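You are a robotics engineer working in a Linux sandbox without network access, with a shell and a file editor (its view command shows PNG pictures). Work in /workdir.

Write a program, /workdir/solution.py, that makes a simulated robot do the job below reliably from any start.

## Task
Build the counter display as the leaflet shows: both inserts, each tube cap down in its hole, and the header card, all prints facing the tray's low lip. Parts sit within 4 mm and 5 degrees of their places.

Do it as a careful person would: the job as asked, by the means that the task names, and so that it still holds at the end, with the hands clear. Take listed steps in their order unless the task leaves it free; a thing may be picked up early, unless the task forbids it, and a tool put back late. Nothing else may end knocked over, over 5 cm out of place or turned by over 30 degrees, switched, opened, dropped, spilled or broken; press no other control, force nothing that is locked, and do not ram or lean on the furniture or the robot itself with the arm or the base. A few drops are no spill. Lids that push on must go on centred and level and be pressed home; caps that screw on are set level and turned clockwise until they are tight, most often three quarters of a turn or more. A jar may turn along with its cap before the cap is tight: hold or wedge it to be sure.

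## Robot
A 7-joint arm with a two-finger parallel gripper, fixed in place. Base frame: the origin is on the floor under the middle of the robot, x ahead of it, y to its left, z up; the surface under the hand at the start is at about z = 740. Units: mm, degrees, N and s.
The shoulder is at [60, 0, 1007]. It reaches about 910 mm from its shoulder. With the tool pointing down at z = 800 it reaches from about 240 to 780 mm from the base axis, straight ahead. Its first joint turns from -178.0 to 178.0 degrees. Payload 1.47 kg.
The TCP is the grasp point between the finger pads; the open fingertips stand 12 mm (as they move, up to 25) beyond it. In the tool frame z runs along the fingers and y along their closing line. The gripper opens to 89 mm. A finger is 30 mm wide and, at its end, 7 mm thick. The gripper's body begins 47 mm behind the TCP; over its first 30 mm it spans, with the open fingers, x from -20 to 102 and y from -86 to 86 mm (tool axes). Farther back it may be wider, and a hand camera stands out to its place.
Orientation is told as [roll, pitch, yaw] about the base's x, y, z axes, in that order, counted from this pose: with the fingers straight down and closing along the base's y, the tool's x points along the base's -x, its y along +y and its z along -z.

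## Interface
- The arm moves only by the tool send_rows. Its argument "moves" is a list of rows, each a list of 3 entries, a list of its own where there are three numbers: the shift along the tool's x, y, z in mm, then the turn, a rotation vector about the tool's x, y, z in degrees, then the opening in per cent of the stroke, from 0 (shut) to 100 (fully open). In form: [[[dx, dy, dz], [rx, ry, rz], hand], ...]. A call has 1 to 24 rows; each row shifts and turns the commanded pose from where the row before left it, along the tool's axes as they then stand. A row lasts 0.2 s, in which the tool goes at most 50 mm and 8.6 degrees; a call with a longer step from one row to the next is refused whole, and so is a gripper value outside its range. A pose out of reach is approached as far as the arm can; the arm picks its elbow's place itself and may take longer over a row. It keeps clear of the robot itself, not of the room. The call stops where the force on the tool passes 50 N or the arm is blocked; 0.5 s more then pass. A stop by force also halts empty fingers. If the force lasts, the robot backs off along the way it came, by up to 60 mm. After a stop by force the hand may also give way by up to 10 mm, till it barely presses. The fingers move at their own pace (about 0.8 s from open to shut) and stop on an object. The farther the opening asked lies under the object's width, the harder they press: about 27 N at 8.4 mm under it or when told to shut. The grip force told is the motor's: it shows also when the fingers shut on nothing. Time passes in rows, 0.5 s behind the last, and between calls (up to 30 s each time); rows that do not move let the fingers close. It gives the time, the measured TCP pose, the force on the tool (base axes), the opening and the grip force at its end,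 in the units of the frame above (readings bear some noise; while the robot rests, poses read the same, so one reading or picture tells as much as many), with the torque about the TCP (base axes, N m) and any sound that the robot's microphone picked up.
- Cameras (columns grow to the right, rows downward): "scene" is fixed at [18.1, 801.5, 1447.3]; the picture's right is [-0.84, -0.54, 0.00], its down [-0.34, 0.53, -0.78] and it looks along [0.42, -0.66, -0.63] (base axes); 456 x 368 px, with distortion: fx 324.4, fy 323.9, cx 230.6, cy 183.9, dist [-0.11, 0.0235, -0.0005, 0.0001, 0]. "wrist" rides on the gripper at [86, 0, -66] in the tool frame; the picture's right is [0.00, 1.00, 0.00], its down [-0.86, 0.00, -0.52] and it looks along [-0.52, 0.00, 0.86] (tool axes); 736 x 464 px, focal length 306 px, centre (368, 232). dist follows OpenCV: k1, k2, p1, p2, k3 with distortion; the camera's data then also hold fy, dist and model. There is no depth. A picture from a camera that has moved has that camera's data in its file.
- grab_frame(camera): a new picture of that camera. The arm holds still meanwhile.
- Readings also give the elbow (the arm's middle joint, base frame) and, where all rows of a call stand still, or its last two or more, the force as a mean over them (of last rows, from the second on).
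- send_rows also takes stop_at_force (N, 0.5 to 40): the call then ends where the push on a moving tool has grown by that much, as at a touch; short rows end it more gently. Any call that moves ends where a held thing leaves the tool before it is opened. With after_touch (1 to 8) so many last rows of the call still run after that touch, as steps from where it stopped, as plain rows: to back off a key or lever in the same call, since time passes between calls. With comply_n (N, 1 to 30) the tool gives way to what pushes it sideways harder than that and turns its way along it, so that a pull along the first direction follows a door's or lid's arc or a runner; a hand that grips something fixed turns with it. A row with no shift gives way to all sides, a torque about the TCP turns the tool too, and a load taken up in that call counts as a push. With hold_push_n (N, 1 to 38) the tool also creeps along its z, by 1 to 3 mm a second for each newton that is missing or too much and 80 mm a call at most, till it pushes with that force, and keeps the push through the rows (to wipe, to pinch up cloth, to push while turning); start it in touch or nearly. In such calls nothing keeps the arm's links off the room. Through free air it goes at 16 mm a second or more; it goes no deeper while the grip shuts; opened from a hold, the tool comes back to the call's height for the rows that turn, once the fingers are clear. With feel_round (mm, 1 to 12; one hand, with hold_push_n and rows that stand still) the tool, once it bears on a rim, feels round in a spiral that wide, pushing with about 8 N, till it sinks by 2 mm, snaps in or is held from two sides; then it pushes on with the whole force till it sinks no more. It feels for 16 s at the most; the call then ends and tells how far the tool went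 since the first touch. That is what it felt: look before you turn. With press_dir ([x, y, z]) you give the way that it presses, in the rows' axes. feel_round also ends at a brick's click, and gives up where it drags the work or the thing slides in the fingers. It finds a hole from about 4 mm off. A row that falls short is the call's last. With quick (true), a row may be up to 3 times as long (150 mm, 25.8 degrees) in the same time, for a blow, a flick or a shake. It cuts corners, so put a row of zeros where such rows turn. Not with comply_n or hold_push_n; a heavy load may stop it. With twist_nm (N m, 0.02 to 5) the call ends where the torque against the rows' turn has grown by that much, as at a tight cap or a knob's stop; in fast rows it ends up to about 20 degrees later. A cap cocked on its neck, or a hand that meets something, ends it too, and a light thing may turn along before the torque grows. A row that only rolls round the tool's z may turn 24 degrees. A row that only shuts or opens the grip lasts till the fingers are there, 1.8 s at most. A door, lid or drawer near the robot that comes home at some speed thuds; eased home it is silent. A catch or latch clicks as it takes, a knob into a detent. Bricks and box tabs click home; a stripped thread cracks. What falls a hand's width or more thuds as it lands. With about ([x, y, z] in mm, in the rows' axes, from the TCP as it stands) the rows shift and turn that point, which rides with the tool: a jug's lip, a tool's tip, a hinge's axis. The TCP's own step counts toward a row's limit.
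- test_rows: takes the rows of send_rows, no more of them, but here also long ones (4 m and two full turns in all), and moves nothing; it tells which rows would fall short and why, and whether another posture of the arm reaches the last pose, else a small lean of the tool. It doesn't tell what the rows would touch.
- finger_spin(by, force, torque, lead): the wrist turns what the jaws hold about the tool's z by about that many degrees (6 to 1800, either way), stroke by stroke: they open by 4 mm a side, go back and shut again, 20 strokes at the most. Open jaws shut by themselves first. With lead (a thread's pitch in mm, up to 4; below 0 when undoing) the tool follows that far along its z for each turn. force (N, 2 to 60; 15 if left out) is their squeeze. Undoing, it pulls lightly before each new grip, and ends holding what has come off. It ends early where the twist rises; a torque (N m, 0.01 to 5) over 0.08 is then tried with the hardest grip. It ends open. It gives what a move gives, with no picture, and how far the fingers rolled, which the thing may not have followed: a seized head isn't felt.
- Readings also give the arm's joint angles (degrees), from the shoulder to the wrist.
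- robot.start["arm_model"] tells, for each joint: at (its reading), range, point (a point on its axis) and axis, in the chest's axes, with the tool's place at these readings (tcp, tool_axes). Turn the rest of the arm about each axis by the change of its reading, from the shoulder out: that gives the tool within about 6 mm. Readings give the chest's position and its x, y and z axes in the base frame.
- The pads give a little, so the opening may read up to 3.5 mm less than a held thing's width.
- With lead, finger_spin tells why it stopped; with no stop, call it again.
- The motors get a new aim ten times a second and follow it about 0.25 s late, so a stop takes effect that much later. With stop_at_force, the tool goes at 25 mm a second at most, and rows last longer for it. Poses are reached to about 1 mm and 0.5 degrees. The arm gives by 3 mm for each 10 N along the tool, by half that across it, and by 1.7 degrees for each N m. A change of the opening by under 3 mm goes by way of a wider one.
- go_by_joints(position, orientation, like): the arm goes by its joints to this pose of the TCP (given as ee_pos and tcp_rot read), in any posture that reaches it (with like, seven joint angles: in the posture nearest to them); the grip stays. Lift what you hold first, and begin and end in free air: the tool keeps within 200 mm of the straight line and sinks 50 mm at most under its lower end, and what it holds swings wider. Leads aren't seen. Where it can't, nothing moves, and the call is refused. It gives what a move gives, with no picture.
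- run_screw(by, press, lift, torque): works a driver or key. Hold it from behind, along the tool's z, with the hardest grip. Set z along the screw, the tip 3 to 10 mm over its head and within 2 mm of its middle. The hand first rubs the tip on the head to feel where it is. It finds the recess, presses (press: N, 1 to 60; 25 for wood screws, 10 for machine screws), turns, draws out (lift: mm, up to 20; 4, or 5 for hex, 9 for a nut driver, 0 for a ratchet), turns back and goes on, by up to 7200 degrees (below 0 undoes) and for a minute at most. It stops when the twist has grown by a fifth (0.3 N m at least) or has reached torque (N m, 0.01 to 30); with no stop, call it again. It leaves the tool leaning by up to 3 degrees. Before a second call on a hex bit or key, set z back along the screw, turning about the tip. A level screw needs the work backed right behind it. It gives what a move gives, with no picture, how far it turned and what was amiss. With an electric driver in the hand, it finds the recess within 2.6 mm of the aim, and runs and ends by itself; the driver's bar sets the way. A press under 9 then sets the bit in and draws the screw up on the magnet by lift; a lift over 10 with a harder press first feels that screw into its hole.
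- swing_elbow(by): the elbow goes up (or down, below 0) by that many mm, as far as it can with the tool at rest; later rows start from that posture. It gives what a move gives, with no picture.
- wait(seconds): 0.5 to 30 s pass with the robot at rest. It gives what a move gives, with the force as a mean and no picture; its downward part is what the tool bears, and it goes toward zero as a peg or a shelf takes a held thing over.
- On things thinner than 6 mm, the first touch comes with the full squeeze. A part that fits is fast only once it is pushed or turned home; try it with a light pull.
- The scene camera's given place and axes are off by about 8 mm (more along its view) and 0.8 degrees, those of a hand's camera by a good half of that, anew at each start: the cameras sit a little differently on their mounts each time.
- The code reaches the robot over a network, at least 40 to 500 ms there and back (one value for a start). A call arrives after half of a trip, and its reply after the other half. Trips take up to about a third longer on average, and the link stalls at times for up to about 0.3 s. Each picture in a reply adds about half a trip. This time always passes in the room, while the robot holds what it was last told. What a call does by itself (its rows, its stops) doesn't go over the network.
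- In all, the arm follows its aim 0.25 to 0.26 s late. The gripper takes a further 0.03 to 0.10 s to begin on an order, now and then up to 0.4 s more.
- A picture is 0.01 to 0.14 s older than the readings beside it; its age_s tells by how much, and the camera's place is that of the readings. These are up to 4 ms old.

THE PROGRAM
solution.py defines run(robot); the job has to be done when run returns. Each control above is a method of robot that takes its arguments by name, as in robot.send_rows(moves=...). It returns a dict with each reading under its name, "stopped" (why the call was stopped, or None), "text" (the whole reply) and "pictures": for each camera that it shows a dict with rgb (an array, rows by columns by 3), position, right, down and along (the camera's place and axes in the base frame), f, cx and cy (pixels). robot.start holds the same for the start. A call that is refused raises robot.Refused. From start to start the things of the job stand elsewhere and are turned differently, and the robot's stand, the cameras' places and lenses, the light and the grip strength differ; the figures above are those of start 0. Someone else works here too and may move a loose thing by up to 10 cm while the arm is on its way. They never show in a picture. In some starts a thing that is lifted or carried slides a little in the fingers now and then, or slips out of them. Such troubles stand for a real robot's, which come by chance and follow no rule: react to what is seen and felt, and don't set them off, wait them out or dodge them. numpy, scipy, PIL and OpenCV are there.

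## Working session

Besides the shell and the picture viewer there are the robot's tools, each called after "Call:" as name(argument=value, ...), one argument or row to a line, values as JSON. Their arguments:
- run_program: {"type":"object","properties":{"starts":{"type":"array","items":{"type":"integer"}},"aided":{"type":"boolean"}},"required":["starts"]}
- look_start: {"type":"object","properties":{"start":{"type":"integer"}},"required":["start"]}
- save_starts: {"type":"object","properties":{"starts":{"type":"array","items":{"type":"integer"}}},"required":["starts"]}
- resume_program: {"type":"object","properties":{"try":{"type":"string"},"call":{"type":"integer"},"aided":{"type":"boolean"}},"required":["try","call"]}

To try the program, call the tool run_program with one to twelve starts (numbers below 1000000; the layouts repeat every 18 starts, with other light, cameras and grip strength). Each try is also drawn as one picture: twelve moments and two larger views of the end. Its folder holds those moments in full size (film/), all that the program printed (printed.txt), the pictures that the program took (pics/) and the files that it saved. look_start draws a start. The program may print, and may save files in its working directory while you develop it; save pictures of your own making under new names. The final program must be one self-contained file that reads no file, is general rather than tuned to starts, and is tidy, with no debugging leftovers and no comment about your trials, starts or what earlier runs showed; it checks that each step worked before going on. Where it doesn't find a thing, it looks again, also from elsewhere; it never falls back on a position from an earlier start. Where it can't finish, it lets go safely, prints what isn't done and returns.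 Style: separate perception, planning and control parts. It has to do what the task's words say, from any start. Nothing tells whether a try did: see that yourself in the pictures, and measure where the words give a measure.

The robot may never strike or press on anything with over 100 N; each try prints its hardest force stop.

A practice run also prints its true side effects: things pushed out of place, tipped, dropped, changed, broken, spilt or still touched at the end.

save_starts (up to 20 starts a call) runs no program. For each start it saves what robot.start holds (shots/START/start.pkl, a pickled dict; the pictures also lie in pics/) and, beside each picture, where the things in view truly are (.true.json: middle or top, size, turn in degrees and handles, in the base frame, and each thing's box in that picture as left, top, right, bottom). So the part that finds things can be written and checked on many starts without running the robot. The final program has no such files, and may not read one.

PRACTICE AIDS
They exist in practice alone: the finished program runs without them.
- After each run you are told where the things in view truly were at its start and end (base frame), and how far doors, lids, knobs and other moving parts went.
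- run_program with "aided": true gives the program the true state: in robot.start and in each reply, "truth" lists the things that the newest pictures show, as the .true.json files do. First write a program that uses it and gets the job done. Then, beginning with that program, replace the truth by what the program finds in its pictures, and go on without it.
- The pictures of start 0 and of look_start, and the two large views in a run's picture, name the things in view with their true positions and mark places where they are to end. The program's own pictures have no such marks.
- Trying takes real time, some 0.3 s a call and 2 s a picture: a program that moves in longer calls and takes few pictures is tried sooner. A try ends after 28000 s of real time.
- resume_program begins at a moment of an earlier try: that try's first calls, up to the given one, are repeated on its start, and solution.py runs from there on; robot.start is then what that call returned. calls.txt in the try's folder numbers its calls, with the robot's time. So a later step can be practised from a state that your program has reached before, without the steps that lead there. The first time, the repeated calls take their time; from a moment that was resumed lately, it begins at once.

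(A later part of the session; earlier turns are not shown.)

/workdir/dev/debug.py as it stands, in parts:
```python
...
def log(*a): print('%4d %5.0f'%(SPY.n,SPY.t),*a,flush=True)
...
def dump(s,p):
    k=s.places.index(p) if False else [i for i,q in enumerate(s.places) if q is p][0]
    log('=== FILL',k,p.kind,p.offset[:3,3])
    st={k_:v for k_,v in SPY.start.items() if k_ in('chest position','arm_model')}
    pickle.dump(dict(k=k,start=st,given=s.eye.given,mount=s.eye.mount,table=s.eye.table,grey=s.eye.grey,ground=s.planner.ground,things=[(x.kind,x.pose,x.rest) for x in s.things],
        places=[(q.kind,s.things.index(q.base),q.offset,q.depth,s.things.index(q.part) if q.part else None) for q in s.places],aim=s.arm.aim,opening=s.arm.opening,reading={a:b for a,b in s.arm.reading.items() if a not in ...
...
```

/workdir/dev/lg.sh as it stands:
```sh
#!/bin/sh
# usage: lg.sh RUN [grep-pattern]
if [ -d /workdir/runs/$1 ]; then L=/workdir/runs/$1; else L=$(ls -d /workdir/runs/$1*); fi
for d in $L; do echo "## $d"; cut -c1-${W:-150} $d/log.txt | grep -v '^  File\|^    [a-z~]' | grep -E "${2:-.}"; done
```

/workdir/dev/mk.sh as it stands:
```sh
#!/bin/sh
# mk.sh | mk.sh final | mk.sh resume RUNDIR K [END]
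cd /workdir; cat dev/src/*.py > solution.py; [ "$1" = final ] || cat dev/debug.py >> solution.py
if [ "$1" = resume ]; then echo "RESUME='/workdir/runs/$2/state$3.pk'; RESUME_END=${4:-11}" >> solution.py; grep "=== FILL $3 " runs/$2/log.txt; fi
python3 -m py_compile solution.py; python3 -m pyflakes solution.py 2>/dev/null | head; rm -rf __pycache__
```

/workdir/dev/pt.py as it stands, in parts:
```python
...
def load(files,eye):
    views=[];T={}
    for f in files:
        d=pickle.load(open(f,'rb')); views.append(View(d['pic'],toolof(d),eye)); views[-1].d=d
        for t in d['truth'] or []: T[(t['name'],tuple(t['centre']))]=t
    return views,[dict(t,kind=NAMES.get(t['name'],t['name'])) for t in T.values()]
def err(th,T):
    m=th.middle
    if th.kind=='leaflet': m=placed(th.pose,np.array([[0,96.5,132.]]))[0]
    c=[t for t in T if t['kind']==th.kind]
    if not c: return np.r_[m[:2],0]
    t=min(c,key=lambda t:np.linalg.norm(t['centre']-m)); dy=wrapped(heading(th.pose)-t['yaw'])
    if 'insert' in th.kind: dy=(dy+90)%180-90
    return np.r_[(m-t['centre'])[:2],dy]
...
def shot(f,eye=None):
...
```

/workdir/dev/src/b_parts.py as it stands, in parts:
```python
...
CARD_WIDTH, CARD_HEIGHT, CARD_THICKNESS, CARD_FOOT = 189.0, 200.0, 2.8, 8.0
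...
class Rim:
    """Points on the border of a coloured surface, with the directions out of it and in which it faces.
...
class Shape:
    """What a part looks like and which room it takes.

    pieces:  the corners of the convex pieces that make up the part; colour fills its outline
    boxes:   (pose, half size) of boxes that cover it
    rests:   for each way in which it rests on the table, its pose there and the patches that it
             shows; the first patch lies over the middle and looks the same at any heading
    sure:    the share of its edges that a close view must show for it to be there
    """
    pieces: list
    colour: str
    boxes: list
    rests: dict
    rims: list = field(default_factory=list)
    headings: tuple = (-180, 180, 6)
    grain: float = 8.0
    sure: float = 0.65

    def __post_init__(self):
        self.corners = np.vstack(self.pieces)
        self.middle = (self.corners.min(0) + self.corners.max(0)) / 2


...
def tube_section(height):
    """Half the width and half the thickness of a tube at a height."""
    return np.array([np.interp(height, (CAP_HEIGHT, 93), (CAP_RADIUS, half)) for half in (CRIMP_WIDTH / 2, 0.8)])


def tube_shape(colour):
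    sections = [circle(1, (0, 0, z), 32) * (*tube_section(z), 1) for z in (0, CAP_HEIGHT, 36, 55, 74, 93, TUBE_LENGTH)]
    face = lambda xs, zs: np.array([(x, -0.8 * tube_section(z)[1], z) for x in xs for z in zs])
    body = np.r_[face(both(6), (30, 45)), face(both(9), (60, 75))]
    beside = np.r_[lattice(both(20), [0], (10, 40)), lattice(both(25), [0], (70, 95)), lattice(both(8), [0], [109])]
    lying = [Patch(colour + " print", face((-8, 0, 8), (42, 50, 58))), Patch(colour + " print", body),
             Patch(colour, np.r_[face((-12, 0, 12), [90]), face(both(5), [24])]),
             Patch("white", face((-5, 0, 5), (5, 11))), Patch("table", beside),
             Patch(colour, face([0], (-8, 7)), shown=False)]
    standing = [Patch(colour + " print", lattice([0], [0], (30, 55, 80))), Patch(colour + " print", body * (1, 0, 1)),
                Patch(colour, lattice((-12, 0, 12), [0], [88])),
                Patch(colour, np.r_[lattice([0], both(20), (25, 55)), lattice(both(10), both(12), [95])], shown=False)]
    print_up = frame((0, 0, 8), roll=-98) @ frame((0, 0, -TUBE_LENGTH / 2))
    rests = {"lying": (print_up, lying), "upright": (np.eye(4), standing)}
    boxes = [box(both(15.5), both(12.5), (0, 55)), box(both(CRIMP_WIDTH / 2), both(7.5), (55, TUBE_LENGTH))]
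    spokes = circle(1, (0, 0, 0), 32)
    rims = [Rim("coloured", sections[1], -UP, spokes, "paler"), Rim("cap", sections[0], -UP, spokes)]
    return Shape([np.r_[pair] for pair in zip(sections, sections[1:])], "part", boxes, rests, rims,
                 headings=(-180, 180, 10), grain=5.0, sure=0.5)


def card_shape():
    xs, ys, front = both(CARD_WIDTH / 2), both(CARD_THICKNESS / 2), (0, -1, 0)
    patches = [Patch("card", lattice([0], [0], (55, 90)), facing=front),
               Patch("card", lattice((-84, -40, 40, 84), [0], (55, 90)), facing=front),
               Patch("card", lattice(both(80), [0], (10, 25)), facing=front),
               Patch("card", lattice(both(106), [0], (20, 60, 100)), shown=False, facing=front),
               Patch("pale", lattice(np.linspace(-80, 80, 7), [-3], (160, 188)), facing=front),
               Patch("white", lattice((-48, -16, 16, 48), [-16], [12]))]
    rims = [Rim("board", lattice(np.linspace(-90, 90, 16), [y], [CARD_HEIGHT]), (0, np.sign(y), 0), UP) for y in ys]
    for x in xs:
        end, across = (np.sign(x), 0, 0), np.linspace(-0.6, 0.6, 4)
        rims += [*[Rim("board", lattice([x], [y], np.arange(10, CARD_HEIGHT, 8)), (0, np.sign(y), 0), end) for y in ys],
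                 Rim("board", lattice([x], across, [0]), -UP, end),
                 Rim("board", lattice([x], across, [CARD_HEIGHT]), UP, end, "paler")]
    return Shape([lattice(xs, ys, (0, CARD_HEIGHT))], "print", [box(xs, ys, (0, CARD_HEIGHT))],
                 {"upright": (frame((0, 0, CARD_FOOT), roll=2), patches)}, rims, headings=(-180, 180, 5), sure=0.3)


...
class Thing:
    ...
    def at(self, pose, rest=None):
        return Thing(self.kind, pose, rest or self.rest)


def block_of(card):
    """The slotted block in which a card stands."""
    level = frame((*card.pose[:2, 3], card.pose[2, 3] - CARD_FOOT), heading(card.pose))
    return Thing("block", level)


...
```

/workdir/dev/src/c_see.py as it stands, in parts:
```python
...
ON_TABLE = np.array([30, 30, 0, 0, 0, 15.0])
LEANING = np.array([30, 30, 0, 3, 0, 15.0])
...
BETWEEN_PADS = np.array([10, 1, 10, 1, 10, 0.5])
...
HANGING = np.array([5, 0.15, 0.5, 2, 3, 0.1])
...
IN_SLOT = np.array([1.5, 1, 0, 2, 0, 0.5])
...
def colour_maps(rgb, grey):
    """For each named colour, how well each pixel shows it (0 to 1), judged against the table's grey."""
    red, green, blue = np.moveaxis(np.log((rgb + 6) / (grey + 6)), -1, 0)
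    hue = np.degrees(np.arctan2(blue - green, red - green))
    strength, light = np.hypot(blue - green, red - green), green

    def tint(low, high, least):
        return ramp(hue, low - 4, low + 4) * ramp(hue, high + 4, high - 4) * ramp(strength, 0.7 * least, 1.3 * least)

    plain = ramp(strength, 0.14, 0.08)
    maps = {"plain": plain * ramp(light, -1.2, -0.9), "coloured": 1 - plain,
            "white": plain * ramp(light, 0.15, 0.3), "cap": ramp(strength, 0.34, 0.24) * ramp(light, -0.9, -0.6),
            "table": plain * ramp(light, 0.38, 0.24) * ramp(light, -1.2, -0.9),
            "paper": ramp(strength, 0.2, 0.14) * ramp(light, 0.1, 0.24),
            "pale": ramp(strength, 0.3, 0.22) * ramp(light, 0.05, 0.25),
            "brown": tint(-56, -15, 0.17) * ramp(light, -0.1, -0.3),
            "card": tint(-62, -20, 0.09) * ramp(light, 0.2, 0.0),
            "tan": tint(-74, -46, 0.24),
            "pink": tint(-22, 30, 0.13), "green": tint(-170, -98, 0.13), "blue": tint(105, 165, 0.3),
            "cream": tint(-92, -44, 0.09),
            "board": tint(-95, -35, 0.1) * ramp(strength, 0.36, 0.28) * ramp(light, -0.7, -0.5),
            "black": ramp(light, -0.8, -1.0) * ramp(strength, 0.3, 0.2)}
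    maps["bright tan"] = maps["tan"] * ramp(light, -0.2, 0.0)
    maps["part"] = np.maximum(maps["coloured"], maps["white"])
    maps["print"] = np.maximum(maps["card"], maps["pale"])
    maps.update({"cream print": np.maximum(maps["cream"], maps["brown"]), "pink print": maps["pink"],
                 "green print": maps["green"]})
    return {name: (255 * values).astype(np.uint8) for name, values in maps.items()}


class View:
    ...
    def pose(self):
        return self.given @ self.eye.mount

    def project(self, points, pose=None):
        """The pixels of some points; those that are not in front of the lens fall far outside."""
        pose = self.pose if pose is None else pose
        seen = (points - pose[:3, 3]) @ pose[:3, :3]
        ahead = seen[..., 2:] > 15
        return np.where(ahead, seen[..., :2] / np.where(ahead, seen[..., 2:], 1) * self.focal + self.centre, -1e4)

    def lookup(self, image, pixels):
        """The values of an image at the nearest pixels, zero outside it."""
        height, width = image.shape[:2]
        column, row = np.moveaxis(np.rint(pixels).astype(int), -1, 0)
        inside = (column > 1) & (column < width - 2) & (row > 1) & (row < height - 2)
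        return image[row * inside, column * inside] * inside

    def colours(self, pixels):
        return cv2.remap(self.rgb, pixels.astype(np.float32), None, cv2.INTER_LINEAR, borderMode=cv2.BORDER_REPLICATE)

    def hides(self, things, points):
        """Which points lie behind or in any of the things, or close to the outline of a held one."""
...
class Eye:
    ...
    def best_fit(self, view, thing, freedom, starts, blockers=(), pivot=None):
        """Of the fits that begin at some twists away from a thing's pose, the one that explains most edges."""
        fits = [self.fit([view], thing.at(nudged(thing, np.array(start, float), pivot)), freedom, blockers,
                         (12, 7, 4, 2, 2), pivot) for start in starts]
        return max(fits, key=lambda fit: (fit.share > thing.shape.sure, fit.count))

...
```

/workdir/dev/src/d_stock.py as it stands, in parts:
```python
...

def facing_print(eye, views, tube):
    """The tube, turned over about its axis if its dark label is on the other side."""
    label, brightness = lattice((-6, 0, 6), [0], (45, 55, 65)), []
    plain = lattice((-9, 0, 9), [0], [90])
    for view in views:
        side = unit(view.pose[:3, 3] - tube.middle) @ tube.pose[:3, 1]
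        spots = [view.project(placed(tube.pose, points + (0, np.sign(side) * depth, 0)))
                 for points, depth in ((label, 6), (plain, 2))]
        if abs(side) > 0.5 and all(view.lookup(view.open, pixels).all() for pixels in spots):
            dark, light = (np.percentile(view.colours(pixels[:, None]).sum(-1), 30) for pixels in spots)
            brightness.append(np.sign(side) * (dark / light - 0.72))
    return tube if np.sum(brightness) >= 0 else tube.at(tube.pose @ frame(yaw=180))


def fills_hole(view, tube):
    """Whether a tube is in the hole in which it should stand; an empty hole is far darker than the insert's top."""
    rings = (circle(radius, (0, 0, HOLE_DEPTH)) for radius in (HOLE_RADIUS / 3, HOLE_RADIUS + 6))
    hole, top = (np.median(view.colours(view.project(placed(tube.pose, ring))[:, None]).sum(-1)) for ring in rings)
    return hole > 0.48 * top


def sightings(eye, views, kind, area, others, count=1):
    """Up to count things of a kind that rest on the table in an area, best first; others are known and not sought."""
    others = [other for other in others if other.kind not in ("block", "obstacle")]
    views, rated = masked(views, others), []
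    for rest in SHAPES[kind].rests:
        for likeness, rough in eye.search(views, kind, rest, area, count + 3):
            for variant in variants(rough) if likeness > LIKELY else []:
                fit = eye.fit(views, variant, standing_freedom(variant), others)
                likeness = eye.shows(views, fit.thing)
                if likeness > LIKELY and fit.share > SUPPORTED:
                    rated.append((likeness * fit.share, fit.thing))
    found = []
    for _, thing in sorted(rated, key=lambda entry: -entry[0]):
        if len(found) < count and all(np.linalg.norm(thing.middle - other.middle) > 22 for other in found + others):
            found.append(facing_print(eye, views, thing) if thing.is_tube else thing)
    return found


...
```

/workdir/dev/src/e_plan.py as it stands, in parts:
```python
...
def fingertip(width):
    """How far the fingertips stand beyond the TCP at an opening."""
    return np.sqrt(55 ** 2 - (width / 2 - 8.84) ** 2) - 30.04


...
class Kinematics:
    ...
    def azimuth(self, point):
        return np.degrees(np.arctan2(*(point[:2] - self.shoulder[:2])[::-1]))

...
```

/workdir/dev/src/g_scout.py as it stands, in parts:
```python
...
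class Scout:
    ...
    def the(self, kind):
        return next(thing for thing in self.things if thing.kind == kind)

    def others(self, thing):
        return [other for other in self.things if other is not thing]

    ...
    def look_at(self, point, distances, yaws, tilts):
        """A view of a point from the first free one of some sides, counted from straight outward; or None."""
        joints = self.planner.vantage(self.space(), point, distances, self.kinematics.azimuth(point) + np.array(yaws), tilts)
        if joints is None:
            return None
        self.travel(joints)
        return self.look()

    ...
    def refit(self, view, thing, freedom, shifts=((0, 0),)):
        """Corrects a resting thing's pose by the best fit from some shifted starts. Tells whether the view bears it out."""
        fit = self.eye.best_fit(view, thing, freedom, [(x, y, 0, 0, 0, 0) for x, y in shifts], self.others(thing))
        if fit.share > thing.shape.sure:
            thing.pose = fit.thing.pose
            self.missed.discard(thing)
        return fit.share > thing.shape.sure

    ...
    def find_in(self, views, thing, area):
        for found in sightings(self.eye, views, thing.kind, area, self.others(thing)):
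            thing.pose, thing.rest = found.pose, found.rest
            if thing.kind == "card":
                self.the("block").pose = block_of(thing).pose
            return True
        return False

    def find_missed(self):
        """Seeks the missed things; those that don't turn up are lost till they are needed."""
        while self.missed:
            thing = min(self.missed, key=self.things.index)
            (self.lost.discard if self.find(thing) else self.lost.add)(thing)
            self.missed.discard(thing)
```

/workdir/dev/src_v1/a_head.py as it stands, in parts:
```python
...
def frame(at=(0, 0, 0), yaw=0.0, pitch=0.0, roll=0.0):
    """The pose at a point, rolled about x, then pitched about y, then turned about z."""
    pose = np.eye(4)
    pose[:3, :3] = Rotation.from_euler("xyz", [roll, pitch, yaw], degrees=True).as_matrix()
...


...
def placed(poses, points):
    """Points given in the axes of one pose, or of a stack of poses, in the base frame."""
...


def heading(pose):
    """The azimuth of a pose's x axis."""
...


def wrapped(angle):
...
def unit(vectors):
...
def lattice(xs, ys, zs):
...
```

View /workdir/view/a.png

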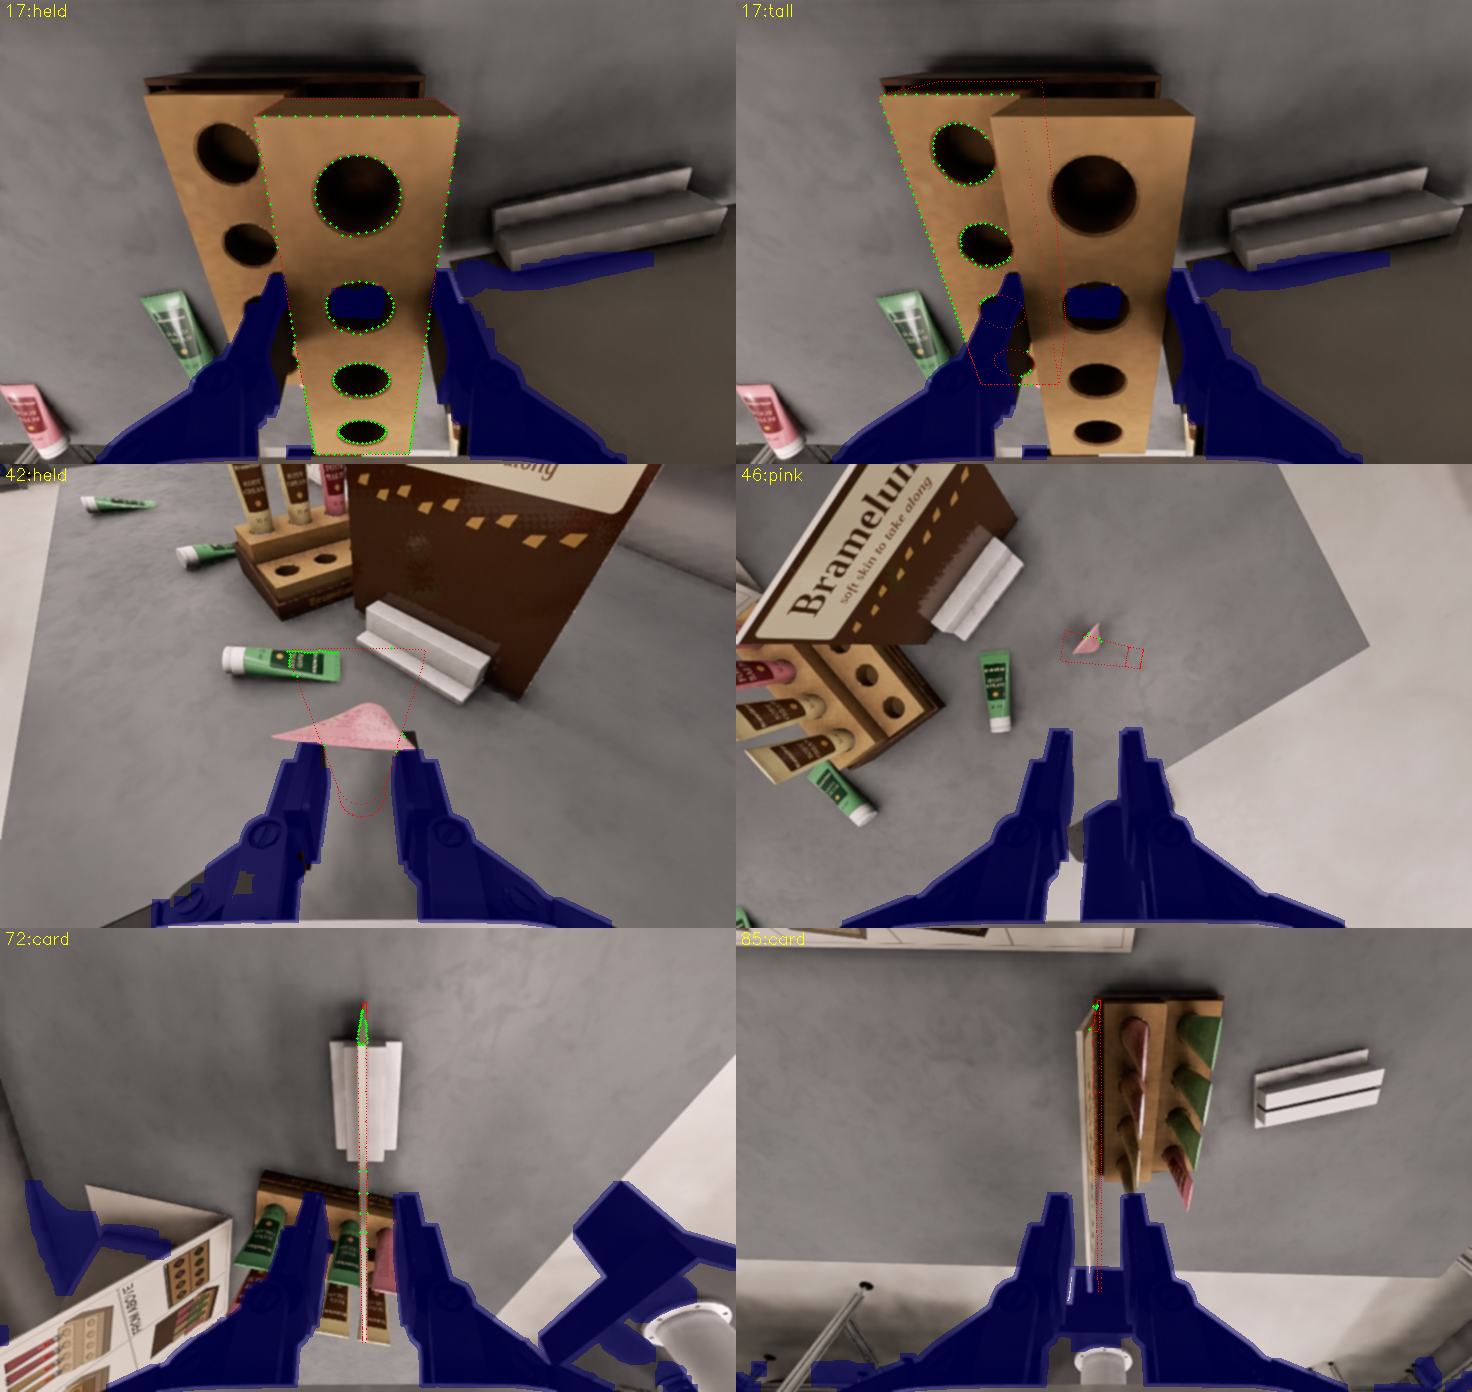

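```bash
cd /workdir && python3 - <<'E'
p='dev/src/b_parts.py'; s=open(p).read()
s=s.replace('''rims = [Rim("board", lattice(np.linspace(-90, 90, 16), [y], [CARD_HEIGHT])''','''rims = [Rim("lit board", lattice(np.linspace(-90, 90, 16), [y], [CARD_HEIGHT])''')
s=s.replace('''    sure: float = 0.65''','''    sure: float = 0.55''')
open(p,'w').write(s)
p='dev/src/c_see.py'; s=open(p).read()
s=s.replace('''    maps["part"] =''','''    maps["lit board"] = np.maximum(maps["board"], maps["pale"])
    maps["part"] =''')
open(p,'w').write(s)
E
cat > dev/t10.py <<'E'
exec(open('/workdir/dev/pt.py').read())
import re
for run in sorted(glob.glob('/workdir/runs/0[12][0-9]*')):
  try: L=open(run+'/log.txt').read()
  except: continue
  for m in re.finditer(r'(refit|hold) p(\d+) (\w+)',L):
    try: v=shot(run+'/p%s.pkl'%m[2])
    except Exception: continue
    if m[1]=='refit' and m[3]=='card':
        t=v.get('card'); F=v.eye.best_fit(v,t,LEANING if t.rest!='built' else IN_SLOT,[np.zeros(6)],[o for o in v.things if o is not t])
    elif m[1]=='hold' and v.held is not None and v.held.kind=='card':
        F=v.eye.best_fit(v,v.held,HANGING,[np.zeros(6)],pivot=v.d['tool']@frame((0,0,fingertip(3)-5)))
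    else: continue
    print(run[-11:],m[0],F.count,round(F.share,2),err(F.thing,v.truth),np.degrees(np.arcsin(F.thing.pose[2,1])).round(1))
v=shot('/workdir/runs/022_start16/p042.pkl'); pinch=v.d['tool']@frame((0,0,fingertip(30)-5))
for tilt in range(-48,49,8):
    F=v.eye.best_fit(v,v.held,BETWEEN_PADS,[(x,0,0,0,tilt,0) for x in (-10,0,10)],pivot=pinch); print(tilt,F.count,round(F.share,2),err(F.thing,v.truth),np.degrees(np.arccos(F.thing.pose[2,2])).round())
E
python3 dev/t10.py
```

```text
/018_start0 hold p104 True 41 0.59 [ 0.55  0.9  -0.16] 2.0
/018_start0 hold p105 True 69 0.99 [-0.65 -0.14 -0.23] 0.0
/018_start0 hold p116 True 69 0.99 [-0.43  0.14 -0.23] -0.1
/018_start0 hold p127 True 69 0.99 [ 0.06  0.15 -0.24] 0.1
/018_start0 hold p129 True 67 0.96 [ 0.07  0.44 -0.12] 0.2
/018_start0 hold p131 True 69 0.99 [-0.07 -0.26 -0.44] -0.0
/018_start0 hold p142 True 69 0.99 [-0.29 -0.17 -0.56] -0.1
/018_start0 hold p153 True 64 0.91 [-0.03  0.13  0.24] 0.1
/018_start0 hold p164 True 64 0.91 [-0.98 -0.31 -0.45] -0.1
/018_start0 hold p175 True 68 0.97 [-0.78  0.39 -0.45] -0.2
/018_start0 hold p186 True 66 0.94 [-0.5   0.43 -0.46] 0.1
/018_start0 hold p197 True 65 0.93 [-0.62  0.46 -0.56] 0.0
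/018_start0 hold p208 True 64 0.91 [-0.19 -0.83 -0.56] 0.1
/018_start0 hold p219 True 62 0.89 [0.01 0.42 0.33] 0.2
/018_start0 hold p230 True 52 0.74 [-0.03 -3.41 -0.43] -0.1
/019_start0 refit p000 card 56 0.64 [-0.33 -0.82  0.13] 1.8
/019_start0 hold p001 True 43 0.61 [ 0.18 -0.07  0.4 ] 1.8
/019_start0 hold p002 True 71 0.99 [-0.84  0.24 -0.07] -0.2
/019_start0 hold p003 True 71 0.99 [-0.12 -0.19 -0.02] -0.2
022_start16 refit p072 card 51 0.58 [-0.01  0.59  0.28] 1.9
022_start16 refit p083 card 60 0.68 [-0.61  0.21  0.4 ] 3.1
022_start16 hold p084 True 65 0.94 [ 0.13  0.42 -0.07] 0.2
022_start16 refit p085 card 62 0.86 [ 0.03  0.08 -0.26] -2.3
-48 19 0.11 [-3.38 -5.22  6.11] 46.0
-40 18 0.1 [-2.18 -2.96  6.62] 44.0
-32 15 0.09 [-2.12 -2.84  6.38] 38.0
-24 17 0.11 [-4.09 -6.44  6.49] 32.0
-16 18 0.12 [-3.31 -5.51  6.22] 27.0
-8 14 0.08 [ 0.2  -1.22  6.51] 11.0
0 18 0.12 [-3.75 -6.62  6.36] 2.0
8 8 0.06 [-1.48 -3.35  6.91] 11.0
16 20 0.13 [-3.28 -7.08  6.16] 14.0
24 0 0.0 [ -8.27 -13.61   6.61] 24.0
32 1 0.05 [ -9.46 -15.63   6.61] 31.0
40 6 0.3 [-5.55 -9.84  6.36] 40.0
48 17 0.24 [ -6.18 -14.3    5.97] 45.0
```

```bash
cd /workdir && python3 - <<'E'
p='dev/src/d_stock.py'; s=open(p).read()
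i=s.index('def facing_print'); j=s.index('def fills_hole')
s=s[:i]+'''def print_side(views, tube, others):
    """1 if the views show a tube's dark label on the side that its pose tells, -1 if on the other, 0 if they don't tell."""
    label, plain, votes = lattice((-6, 0, 6), [-6], (45, 55, 65)), lattice((-9, 0, 9), [-2], [90]), 0
    for view in views:
        side = -unit(view.pose[:3, 3] - tube.middle) @ tube.pose[:3, 1]
        points = placed(tube.pose, np.r_[label, plain] * (1, np.sign(side), 1))
        pixels = view.project(points)
        if abs(side) > 0.5 and view.lookup(view.open, pixels).all() and not view.hides(others, points).any():
            dark, light = (np.percentile(part, 30) for part in np.split(view.colours(pixels[:, None]).sum(-1), [len(label)]))
            votes += np.sign(side) * (0.72 - dark / light)
    return np.sign(votes)


'''+s[j:]
s=s.replace('''            found.append(facing_print(eye, views, thing) if thing.is_tube else thing)''','''            reversed_tube = thing.is_tube and print_side(views, thing, others) < 0
            found.append(thing.at(thing.pose @ frame(yaw=180 * reversed_tube)))''')
open(p,'w').write(s)
p='dev/src/g_scout.py'; s=open(p).read()
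s=s.replace('''                self.the("block").pose = block_of(thing).pose
            return True
        return False
''','''                self.the("block").pose = block_of(thing).pose
            return not thing.is_tube or print_side(views, thing, self.others(thing)) > 0 or self.find_print(thing)
        return False

    def find_print(self, tube):
        """Looks at a tube's faces, which are alike from its end, till one tells where the print is."""
        along = heading(tube.pose) - self.kinematics.azimuth(tube.middle)
        for yaw in sorted(wrapped(along + np.array([90, -90, 60, -60, 120, -120])), key=abs):
            view = self.look_at(tube.middle, (220, 280, 340), [yaw], (20, 35, 10) if tube.rest == "upright" else (-23, -10))
            if view is not None and self.refit(view, tube, ON_TABLE) and (side := print_side([view], tube, self.others(tube))):
                tube.pose = tube.pose @ frame(yaw=180 * (side < 0))
                return True
        return False
''')
open(p,'w').write(s)
E
cat > dev/t10.py <<'E'
exec(open('/workdir/dev/pt.py').read())
# print_side votes for all tubes, whose true yaw is known, in all pictures of a run
out=collections.Counter()
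for f in sorted(glob.glob('/workdir/runs/022_start16/p0*.pkl'))[8:]:
    v=shot(f)
    for t in v.things:
        if t.is_tube and t.rest!='held':
            e=err(t,v.truth)
            if np.hypot(*e[:2])<3 and (abs(e[2])<10 or abs(e[2])>170):
                s=print_side([v],t,[o for o in v.things if o is not t and o.kind!='block'])*(1 if abs(e[2])<10 else -1)
                out[t.kind[:4],t.rest,int(s)]+=1
                if s<0: print(f[-8:],t.kind,t.rest,t.middle,np.linalg.norm(v.pose[:3,3]-t.middle).round())
print(sorted(out.items()))
E
python3 dev/t10.py; python3 dev/t1.py 0 2 | sed -E 's/ [0-9]+\/[0-9]+//g'
```

```text
p011.pkl green tube lying [562.93  90.99 748.38] 383.0
p013.pkl green tube lying [ 562.06 -162.9   748.38] 319.0
p014.pkl pink tube lying [472.83 -44.94 748.38] 348.0
p015.pkl pink tube lying [431.29 282.49 748.38] 243.0
p015.pkl green tube lying [459.52 350.34 748.38] 197.0
p016.pkl pink tube lying [431.29 282.49 748.38] 243.0
p016.pkl green tube lying [459.52 350.34 748.38] 197.0
p018.pkl green tube lying [562.93  90.99 748.38] 316.0
p022.pkl pink tube lying [431.29 282.49 748.38] 465.0
p023.pkl pink tube lying [431.29 282.49 748.38] 464.0
p024.pkl green tube lying [459.52 350.34 748.38] 195.0
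p026.pkl pink tube lying [431.29 282.49 748.38] 269.0
p027.pkl pink tube lying [431.29 282.49 748.38] 492.0
p027.pkl green tube lying [562.93  90.99 748.38] 326.0
p027.pkl green tube lying [459.52 350.34 748.38] 518.0
p028.pkl pink tube lying [431.29 282.49 748.38] 492.0
p028.pkl green tube lying [562.93  90.99 748.38] 326.0
p034.pkl green tube lying [562.93  90.99 748.38] 354.0
p034.pkl green tube lying [459.52 350.34 748.38] 544.0
p035.pkl green tube lying [562.93  90.99 748.38] 353.0
p035.pkl green tube lying [459.52 350.34 748.38] 543.0
p053.pkl green tube lying [ 505.08 -217.96  748.38] 164.0
p060.pkl green tube lying [562.93  90.99 748.38] 332.0
p061.pkl green tube lying [562.93  90.99 748.38] 330.0
p062.pkl green tube lying [562.93  90.99 748.38] 164.0
p067.pkl green tube lying [459.52 350.34 748.38] 165.0
[(('crea', 'built', 0), 112), (('crea', 'built', 1), 9), (('crea', 'lying', 0), 26), (('crea', 'lying', 1), 3), (('crea', 'upright', 0), 2), (('gree', 'built', 0), 56), (('gree', 'built', 1), 4), (('gree', 'lying', -1), 18), (('gree', 'lying', 0), 107), (('gree', 'lying', 1), 37), (('gree', 'upright', 0), 3), (('pink', 'built', 0), 129), (('pink', 'built', 1), 4), (('pink', 'lying', -1), 8), (('pink', 'lying', 0), 63), (('pink', 'lying', 1), 16), (('pink', 'upright', 0), 3)]
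start19 14 [5,-1,16] lea[925,242,0] car[1,-1,1] tra[0,0,0] tal[1,0,1] low[0,0,0] cre[1,0,0] cre[1,0,-1] pin[1,0,0] pin[1,0,0] pin[0,0,0] gre[0,-1,-1] gre[0,1,0] gre[1,0,0] t 11.4
start20 14 [-5,-4,-2] lea[917,179,0] car[1,0,1] tra[0,1,0] tal[-1,0,1] low[0,0,0] cre[-1,0,0] cre[1,1,0] pin[1,1,0] pin[0,0,0] pin[0,0,0] gre[0,1,0] gre[0,0,0] gre[0,0,0] t 10.5
```

```bash
cd /workdir && cat > dev/t10.py <<'E'
exec(open('/workdir/dev/pt.py').read())
rows=collections.defaultdict(list); crops={}
files=sorted(glob.glob('/workdir/runs/02[012]_*/p0*.pkl')+glob.glob('/workdir/runs/018_*/p0*.pkl'))
def face(xs,zs,s): return np.array([(x,-s*0.9*tube_section(z)[1],z) for x in xs for z in zs])
for f in files:
    if int(f[-7:-4])<11: continue
    try: v=shot(f)
    except Exception: continue
    for t in v.things:
        if t.is_tube and t.rest!='held':
            e=err(t,v.truth)
            if np.hypot(*e[:2])<3 and (abs(e[2])<10 or abs(e[2])>170):
                side=-unit(v.pose[:3,3]-t.middle)@t.pose[:3,1]; s=np.sign(side)
                A,B=face(np.linspace(-8,8,7),np.linspace(42,76,12),s),face(np.linspace(-9,9,5),(88,92),s)
                P=placed(t.pose,np.r_[A,B]); px=v.project(P)
                if abs(side)>.5 and v.lookup(v.open,px).all() and not v.hides([o for o in v.things if o is not t and o.kind!='block'],P).any():
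                    c=v.colours(px[:,None]).sum(-1)[:,0]; front=s*(1 if abs(e[2])<10 else -1)>0
                    r=np.percentile(c[:len(A)],30)/np.median(c[len(A):]); rows[t.kind[:4],t.rest,bool(front)].append(r)
                    G=placed(t.pose,face(np.linspace(-22,22,44),np.linspace(104,0,104),s)); im=v.colours(v.project(G).reshape(44,104,2)).transpose(1,0,2)
                    crops.setdefault((t.kind[:4],bool(front)),[]).append((r,im))
for k in sorted(rows): print(k,len(rows[k]),np.percentile(rows[k],[0,10,50,90,100]))
out=[]
for k in sorted(crops):
    c=sorted(crops[k],key=lambda x:x[0]); idx=np.linspace(0,len(c)-1,14).astype(int); out.append(np.hstack([c[i][1] for i in idx]))
cv2.imwrite('view/a.png',cv2.resize(np.clip(np.vstack(out),0,255).astype(np.uint8)[:,:,::-1],None,fx=1.5,fy=1.5))
E
python3 dev/t10.py
```

```text
('crea', 'built', False) 4 [0.87 0.89 0.94 0.94 0.95]
('crea', 'built', True) 7 [0.18 0.19 0.23 0.24 0.25]
('crea', 'lying', True) 76 [0.29 0.3  0.35 0.39 0.47]
('gree', 'built', True) 4 [0.21 0.21 0.24 0.29 0.3 ]
('gree', 'lying', False) 2 [0.74 0.78 0.96 1.13 1.18]
('gree', 'lying', True) 313 [0.21 0.3  0.36 0.62 0.85]
('pink', 'built', False) 2 [0.73 0.74 0.81 0.87 0.89]
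('pink', 'built', True) 2 [0.22 0.22 0.22 0.22 0.22]
('pink', 'lying', False) 1 [0.87 0.87 0.87 0.87 0.87]
('pink', 'lying', True) 175 [0.32 0.35 0.4  0.57 0.69]
```

View /workdir/view/a.png

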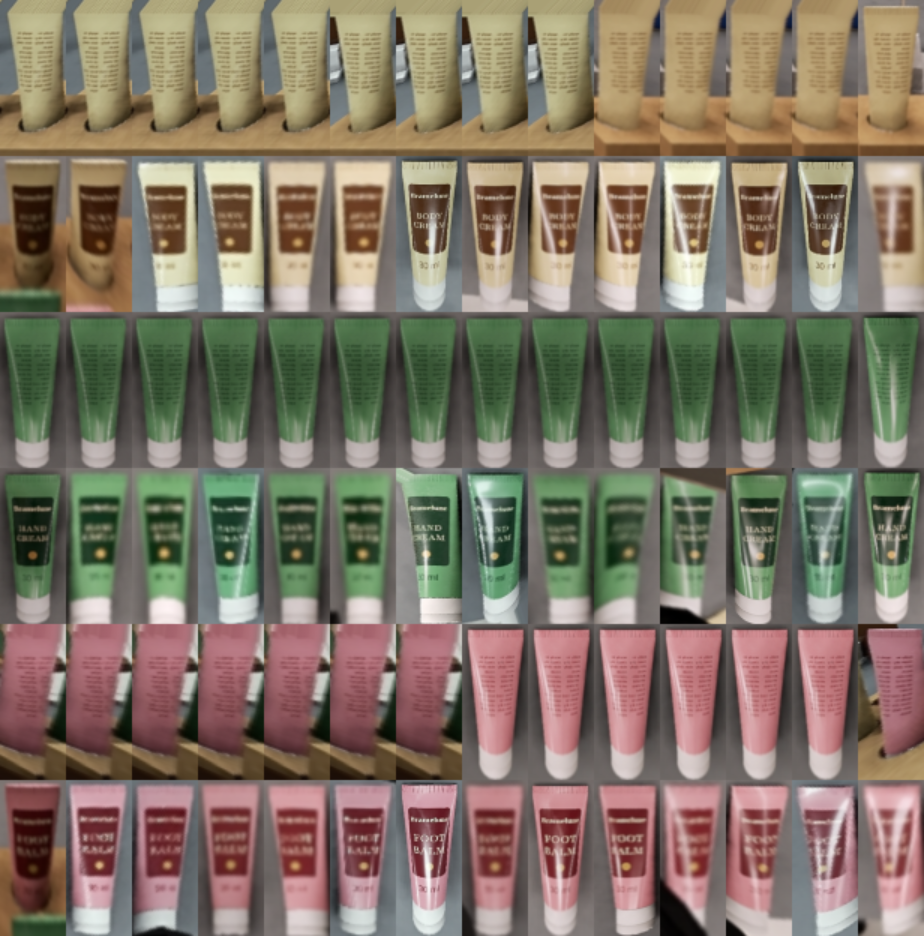

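```bash
cd /workdir && cat >> dev/t10.py <<'E'
def feats(im):
    g=im.sum(-1); Z=lambda a,b: g[int(104-b):int(104-a)+1]; X=lambda m,w: m[:,22-w:22+w]
    lab=X(Z(38,80),8); pl=np.r_[X(Z(22,29),7).ravel(),X(Z(89,94),7).ravel()]
    col=np.percentile(lab,25,axis=0)/np.median(np.r_[X(Z(22,29),8),X(Z(89,94),8)],axis=0)
    low=np.median(X(Z(37,42),8),axis=0)/np.median(X(Z(22,29),8),axis=0)
    return np.percentile(lab,10)/np.percentile(pl,30), np.percentile(col,20), np.percentile(low,20),np.percentile(X(Z(37,62),8),15)/np.percentile(pl,30)
for k in sorted(crops):
    F=np.array([feats(im) for r,im in crops[k]]); print(k,len(F),*[np.percentile(F[:,i],[0,50,98,100]) for i in range(4)])
E
python3 dev/t10.py | tail -6
```

```text
('crea', False) 4 [0.92 1.   1.05 1.05] [0.88 0.96 0.97 0.97] [1.14 1.18 1.21 1.21] [0.96 1.04 1.08 1.08]
('crea', True) 83 [ 0.25  0.32 17.99 19.9 ] [0.24 0.33 2.77 4.67] [ 0.34  0.66 29.19 44.92] [ 0.24  0.33 18.13 19.96]
('gree', False) 2 [0.62 0.77 0.92 0.93] [0.49 0.57 0.64 0.65] [0.57 0.73 0.88 0.88] [0.66 0.87 1.08 1.09]
('gree', True) 317 [0.17 0.32 0.63 8.18] [0.14 0.32 0.64 7.91] [ 0.29  0.7   0.88 17.87] [0.17 0.34 0.73 9.06]
('pink', False) 3 [0.81 0.95 1.24 1.25] [0.8  0.93 1.2  1.21] [0.99 1.11 1.28 1.28] [0.86 0.99 1.23 1.24]
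('pink', True) 177 [0.28 0.37 0.54 0.56] [0.26 0.37 0.59 0.6 ] [0.39 0.68 0.9  0.95] [0.29 0.38 0.58 0.66]
```

```bash
cd /workdir && python3 - <<'E'
s=open('dev/t10.py').read(); s=s[:s.index('def feats')]
s=s.replace("A,B=face(np.linspace(-8,8,7),np.linspace(42,76,12),s),","A,B=face(np.linspace(-8,8,7),np.linspace(28,76,12),s),")
s+='''
pickle.dump(crops,open('/tmp/crops.pk','wb'))
'''
open('dev/t10.py','w').write(s)
E
python3 dev/t10.py >/dev/null; cat > /tmp/f.py <<'E'
import pickle,numpy as np
np.set_printoptions(precision=2,suppress=True,linewidth=170)
crops=pickle.load(open('/tmp/crops.pk','rb'))
def feats(im):
    g=im.sum(-1)[:,14:30]; Z=lambda a,b: g[int(104-b):int(104-a)+1]
    lo=Z(38,44).min(0)/Z(29,35).min(0); hi=Z(80,86).min(0)/Z(88,93).min(0)
    lo2=Z(40,42).mean(0)/Z(31,33).mean(0); hi2=Z(82,84).mean(0)/Z(89,91).mean(0)
    return np.median(np.r_[lo,hi]),np.median(lo),np.median(hi),np.median(np.r_[lo2,hi2]),np.percentile(lo,25)
for k in sorted(crops):
    F=np.array([feats(im) for r,im in crops[k]]); print(k,len(F),*[np.percentile(F[:,i],[0,50,98,100]) for i in range(5)])
E
python3 /tmp/f.py
```

```text
('crea', False) 4 [0.88 0.92 0.96 0.96] [0.93 1.04 1.1  1.1 ] [0.79 0.86 0.9  0.9 ] [0.99 1.   1.01 1.01] [0.86 0.91 0.95 0.95]
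('crea', True) 79 [0.22 0.34 0.57 0.59] [0.27 0.41 0.56 0.57] [0.18 0.32 0.66 0.74] [0.29 0.41 0.64 0.65] [0.25 0.36 0.46 0.47]
('gree', False) 2 [0.78 0.81 0.84 0.84] [0.72 0.77 0.82 0.82] [0.79 0.82 0.85 0.85] [0.86 0.9  0.94 0.94] [0.62 0.69 0.76 0.76]
('gree', True) 313 [0.21 0.35 0.71 0.73] [0.19 0.43 0.83 0.98] [0.17 0.33 0.75 0.9 ] [0.25 0.43 0.71 0.76] [0.18 0.38 0.73 0.77]
('pink', False) 3 [0.93 0.94 1.   1.  ] [0.97 1.1  1.19 1.19] [0.82 0.83 0.88 0.88] [0.97 1.01 1.1  1.11] [0.9  0.94 1.1  1.1 ]
('pink', True) 171 [0.26 0.38 0.64 0.73] [0.36 0.46 0.75 0.83] [0.23 0.36 0.85 1.  ] [0.32 0.47 0.69 0.77] [0.32 0.42 0.64 0.69]
```

```bash
cd /workdir && python3 - <<'E'
p='dev/src/d_stock.py'; s=open(p).read()
i=s.index('def print_side'); j=s.index('def fills_hole')
s=s[:i]+'''def print_side(views, tube, others):
    """1 if the views show a tube's dark label on the side that its pose tells, -1 if on the other, 0 if they don't tell."""
    votes = 0
    for view in views:
        side = -unit(view.pose[:3, 3] - tube.middle) @ tube.pose[:3, 1]
        points = placed(tube.pose, tube_face(np.linspace(-8, 8, 9), (41, 32, 83, 90)) * (1, np.sign(side), 1))
        pixels = view.project(points)
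        if abs(side) > 0.5 and view.lookup(view.open, pixels).all() and not view.hides(others, points).any():
            label, beyond = view.colours(pixels[:, None]).sum(-1).reshape(-1, 2).T
            contrast = np.median(label / np.maximum(beyond, 1))
            votes += np.sign(side) * (1 if contrast < 0.72 else -1 if contrast > 0.84 else 0)
    return np.sign(votes)


'''+s[j:]
open(p,'w').write(s)
p='dev/src/b_parts.py'; s=open(p).read()
s=s.replace('''    face = lambda xs, zs: np.array([(x, -0.8 * tube_section(z)[1], z) for x in xs for z in zs])
''','')
s=s.replace('''def tube_shape(colour):''','''def tube_face(xs, zs):
    """Points on a tube's printed face."""
    return np.array([(x, -0.85 * tube_section(z)[1], z) for x in xs for z in zs])


def tube_shape(colour):''')
i=s.index('def tube_shape'); j=s.index('def card_shape')
import re
s=s[:i]+re.sub(r'(?<![_\w])face\(','tube_face(',s[i:j])+s[j:]
open(p,'w').write(s)
E
cat > dev/t10.py <<'E'
exec(open('/workdir/dev/pt.py').read())
out=collections.Counter()
for f in sorted(glob.glob('/workdir/runs/02[012]_*/p0*.pkl')+glob.glob('/workdir/runs/018_*/p0*.pkl')):
    if int(f[-7:-4])<11: continue
    v=shot(f)
    for t in v.things:
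        if t.is_tube and t.rest!='held':
            e=err(t,v.truth)
            if np.hypot(*e[:2])<3 and (abs(e[2])<10 or abs(e[2])>170):
                s=print_side([v],t,[o for o in v.things if o is not t and o.kind!='block'])*(1 if abs(e[2])<10 else -1)
                out[t.kind[:4],t.rest,int(s)]+=1
                if s<0: print(f[-20:],t.kind,t.rest,t.middle,np.linalg.norm(v.pose[:3,3]-t.middle).round())
print(sorted(out.items()))
E
python3 dev/t10.py; (python3 dev/t1.py 0 9 > /tmp/a.txt &  python3 dev/t1.py 9 18 > /tmp/b.txt; wait); cat /tmp/a.txt /tmp/b.txt | grep -E ',-?1[0-9][0-9]\] [0-9]+/[0-9]+ (cre|pin|gre|t )'; cut -c1-10 /tmp/a.txt /tmp/b.txt | tr '\n' ' '
```

```text
[(('crea', 'built', 0), 277), (('crea', 'built', 1), 13), (('crea', 'lying', 0), 235), (('crea', 'lying', 1), 76), (('crea', 'upright', 0), 6), (('gree', 'built', 0), 67), (('gree', 'built', 1), 4), (('gree', 'lying', 0), 526), (('gree', 'lying', 1), 317), (('gree', 'upright', 0), 5), (('pink', 'built', 0), 224), (('pink', 'built', 1), 6), (('pink', 'lying', 0), 468), (('pink', 'lying', 1), 173), (('pink', 'upright', 0), 7)]
start19 14 start20 14 start21 15 start22 15 start24 15 start25 15 start26 15 start27 15 start28 15 start18 15 start23 15 start29 14 start30 14 start31 15 start32 15 start33 14 start34 14 start35 15 
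```

```bash
cd /workdir && W=150 dev/lg.sh 022 | awk '/FILL 7/,/FILL 10/' | grep -v 'refit.*\(tray\|insert\)\|stop: stopped in row [0-9]*: the force'; dev/mk.sh
```

```text
 392   606 === FILL 7 green tube [-23.5   0.   14. ]
 392   606 take green tube lying [ 562.1 -162.9  748.4] -> lying [ 505.1 -218.   748.4] cost 0/0/71
 397   614   refit p051 green tube True 0.82 moved [-0.   0.   0.1] err [ 0.1  0.2  0.4 -0.2] tilt 98
 402   622   took w 30.2
 406   626   hold p052 True 0.86 [-0.3 -0.2 -0.9 -0.9  0.3 -0.2] err [-0.6  0.3  0.1 -0.6] tilt 97 w 30.2
 411   633 take green tube lying [ 505.1 -218.   748.4] -> upright [ 505.1 -218.   790.4] cost 2/0/56
 416   639   refit p053 green tube True 0.90 moved [ 0.4 -0.6 -0.2] err [-0.6  0.3  0.4 -0.5] tilt 98
 421   646   took w 30.4
 422   648    stop: stopped in row 2: the held thing left the tool; the commanded pose is now the measured one [503.9, -218.3, 840.5] [1.0, -0.5, 0.8]
 422   648   TROUBLE the arm was stopped
 424   651 FIND green tube [ 503.9 -218.3  748.4]
 428   656   found True lying [ 540.4 -196.5  748.4] err [0.4 0.5 0.4 0.6] tilt 98
 428   656 take green tube lying [ 540.4 -196.5  748.4] -> lying [ 530.1 -193.   748.4] cost 0/0/82
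 433   666   refit p055 green tube True 0.85 moved [-0.1 -0.3 -0.2] err [0.3 0.1 0.4 0.4] tilt 98
 438   674   took w 29.9
 442   678   hold p056 True 0.91 [ 0.4  0.7 -0.2  0.9 -0.4 -0.5] err [-0.2  0.4  0.2  0.2] tilt 97 w 29.9
 447   686 take green tube lying [ 530.1 -193.   748.4] -> upright [ 530.1 -193.   790.4] cost 2/0/75
 452   691   refit p057 green tube True 0.79 moved [-0.1 -0.2  0.3] err [ 0.2 -0.   0.4 -0.1] tilt 98
 457   698   took w 30.3
 461   706   hold p058 True 0.96 [ 0.  -0.1 -0.5  0.4  0.  -0.3] err [-0.2  1.  -1.6  0.4] tilt 0 w 30.3
 466   714 take green tube upright [ 530.1 -193.   790.4] -> built [657.3 -55.7 808.4] cost 0/0/32
 472   724   refit p059 green tube True 0.83 moved [ 0.4 -0.   1. ] err [-0.5 -0.   0.4  1.6] tilt 0
 477   731   took w 5.9
 481   738   hold p060 True 0.93 [-0.2 -0.1  0.  -0.1  0.7  0. ] err [-0.1  0.2  0.  -0.1] tilt 0 w 5.9
 487   745   dips True [ 0.3  0.1 -4.3] n 6 [-0.2, -1.0, 0.1] [0.0, 0.0, 0.0]
 488   747   bottoms True -0.3
 488   747   enter True at [ 0.   0.5 -0.3] [0.7, 0.0, 0.9] [-0.01, 0.03, 0.0]
 492   751   confirm True err [-0.6 -0.   0.4  0.1] tilt 0
 492   751 === FILL 8 green tube [23.5  0.  14. ]
 492   751 take green tube lying [562.9  91.  748.4] -> upright [530.1 132.  790.4] cost 2/0/67
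 497   759   refit p062 green tube True 0.89 moved [-0.5 -0.3 -0.3] err [-0.4 -0.6  0.4 -0.3] tilt 98
 502   766   took w 30.1
 506   774   hold p063 True 0.95 [ 0.2 -0.3 -0.  -0.4 -0.3  0.2] err [-0.2 -0.1 -0.5  0.3] tilt 1 w 30.1
 511   782 take green tube upright [530.1 132.  790.4] -> built [704.3 -53.5 808.4] cost 0/0/16
 517   792   refit p064 green tube True 0.64 moved [0.2 0.7 0.4] err [ 0.3 -0.3  0.4  0.5] tilt 0
 522   799   took w 6.0
 526   807   hold p065 True 0.83 [-0.3  1.   0.   0.6  0.7  0. ] err [ 0.  -0.5  0.5  0. ] tilt 1 w 6.0
 532   814   dips True [-0.1 -0.  -4.4] n 6 [0.4, 0.4, -0.3] [-0.01, 0.0, 0.02]
 533   816   bottoms True 0.2
 533   816   enter True at [0.7 0.7 0.2] [-0.1, -0.1, 0.4] [-0.02, -0.02, 0.01]
 537   819   confirm True err [-0.3  0.7  0.4 -0.1] tilt 0
 537   819 === FILL 9 green tube [70.5  0.  14. ]
 537   819 take green tube lying [459.5 350.3 748.4] -> upright [480.1 357.  790.4] cost 2/0/53
 542   828   refit p067 green tube True 0.86 moved [-0.2 -0.2 -0.2] err [-0.6  0.   0.4  0.1] tilt 98
 547   836   took w 30.4
 552   845   hold p068 True 0.85 [-0.5  0.4 -0.9 -0.6  0.5  0.1] err [-0.2 -0.2 -1.2  0.4] tilt 1 w 30.4
 557   853 take green tube upright [480.1 357.  790.4] -> built [751.6 -51.  808.4] cost 0/0/27
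 562   862   refit p069 green tube True 0.70 moved [-1.8  2.3  4.9] err [-0.7  1.4  0.4  5.2] tilt 0
 567   869   took w 5.9
 571   880   hold p070 True 0.93 [ 0.6 -0.3  0.  -0.2  0.5  0. ] err [ 0.5 -0.   0.7 -0.1] tilt 0 w 5.9
 579   889   dips True [-0.1  0.5 -4.4] n 8 [0.0, 0.7, -0.7] [0.0, -0.02, -0.01]
 580   891   bottoms True 0.1
 580   891   enter True at [ 0.6 -0.   0.1] [-0.2, 0.2, 0.8] [-0.05, 0.05, 0.02]
 584   894   confirm True err [-0.4 -0.8  0.4 -0. ] tilt 0
 584   894 === FILL 10 card [ 0.  58.7  4. ]
```

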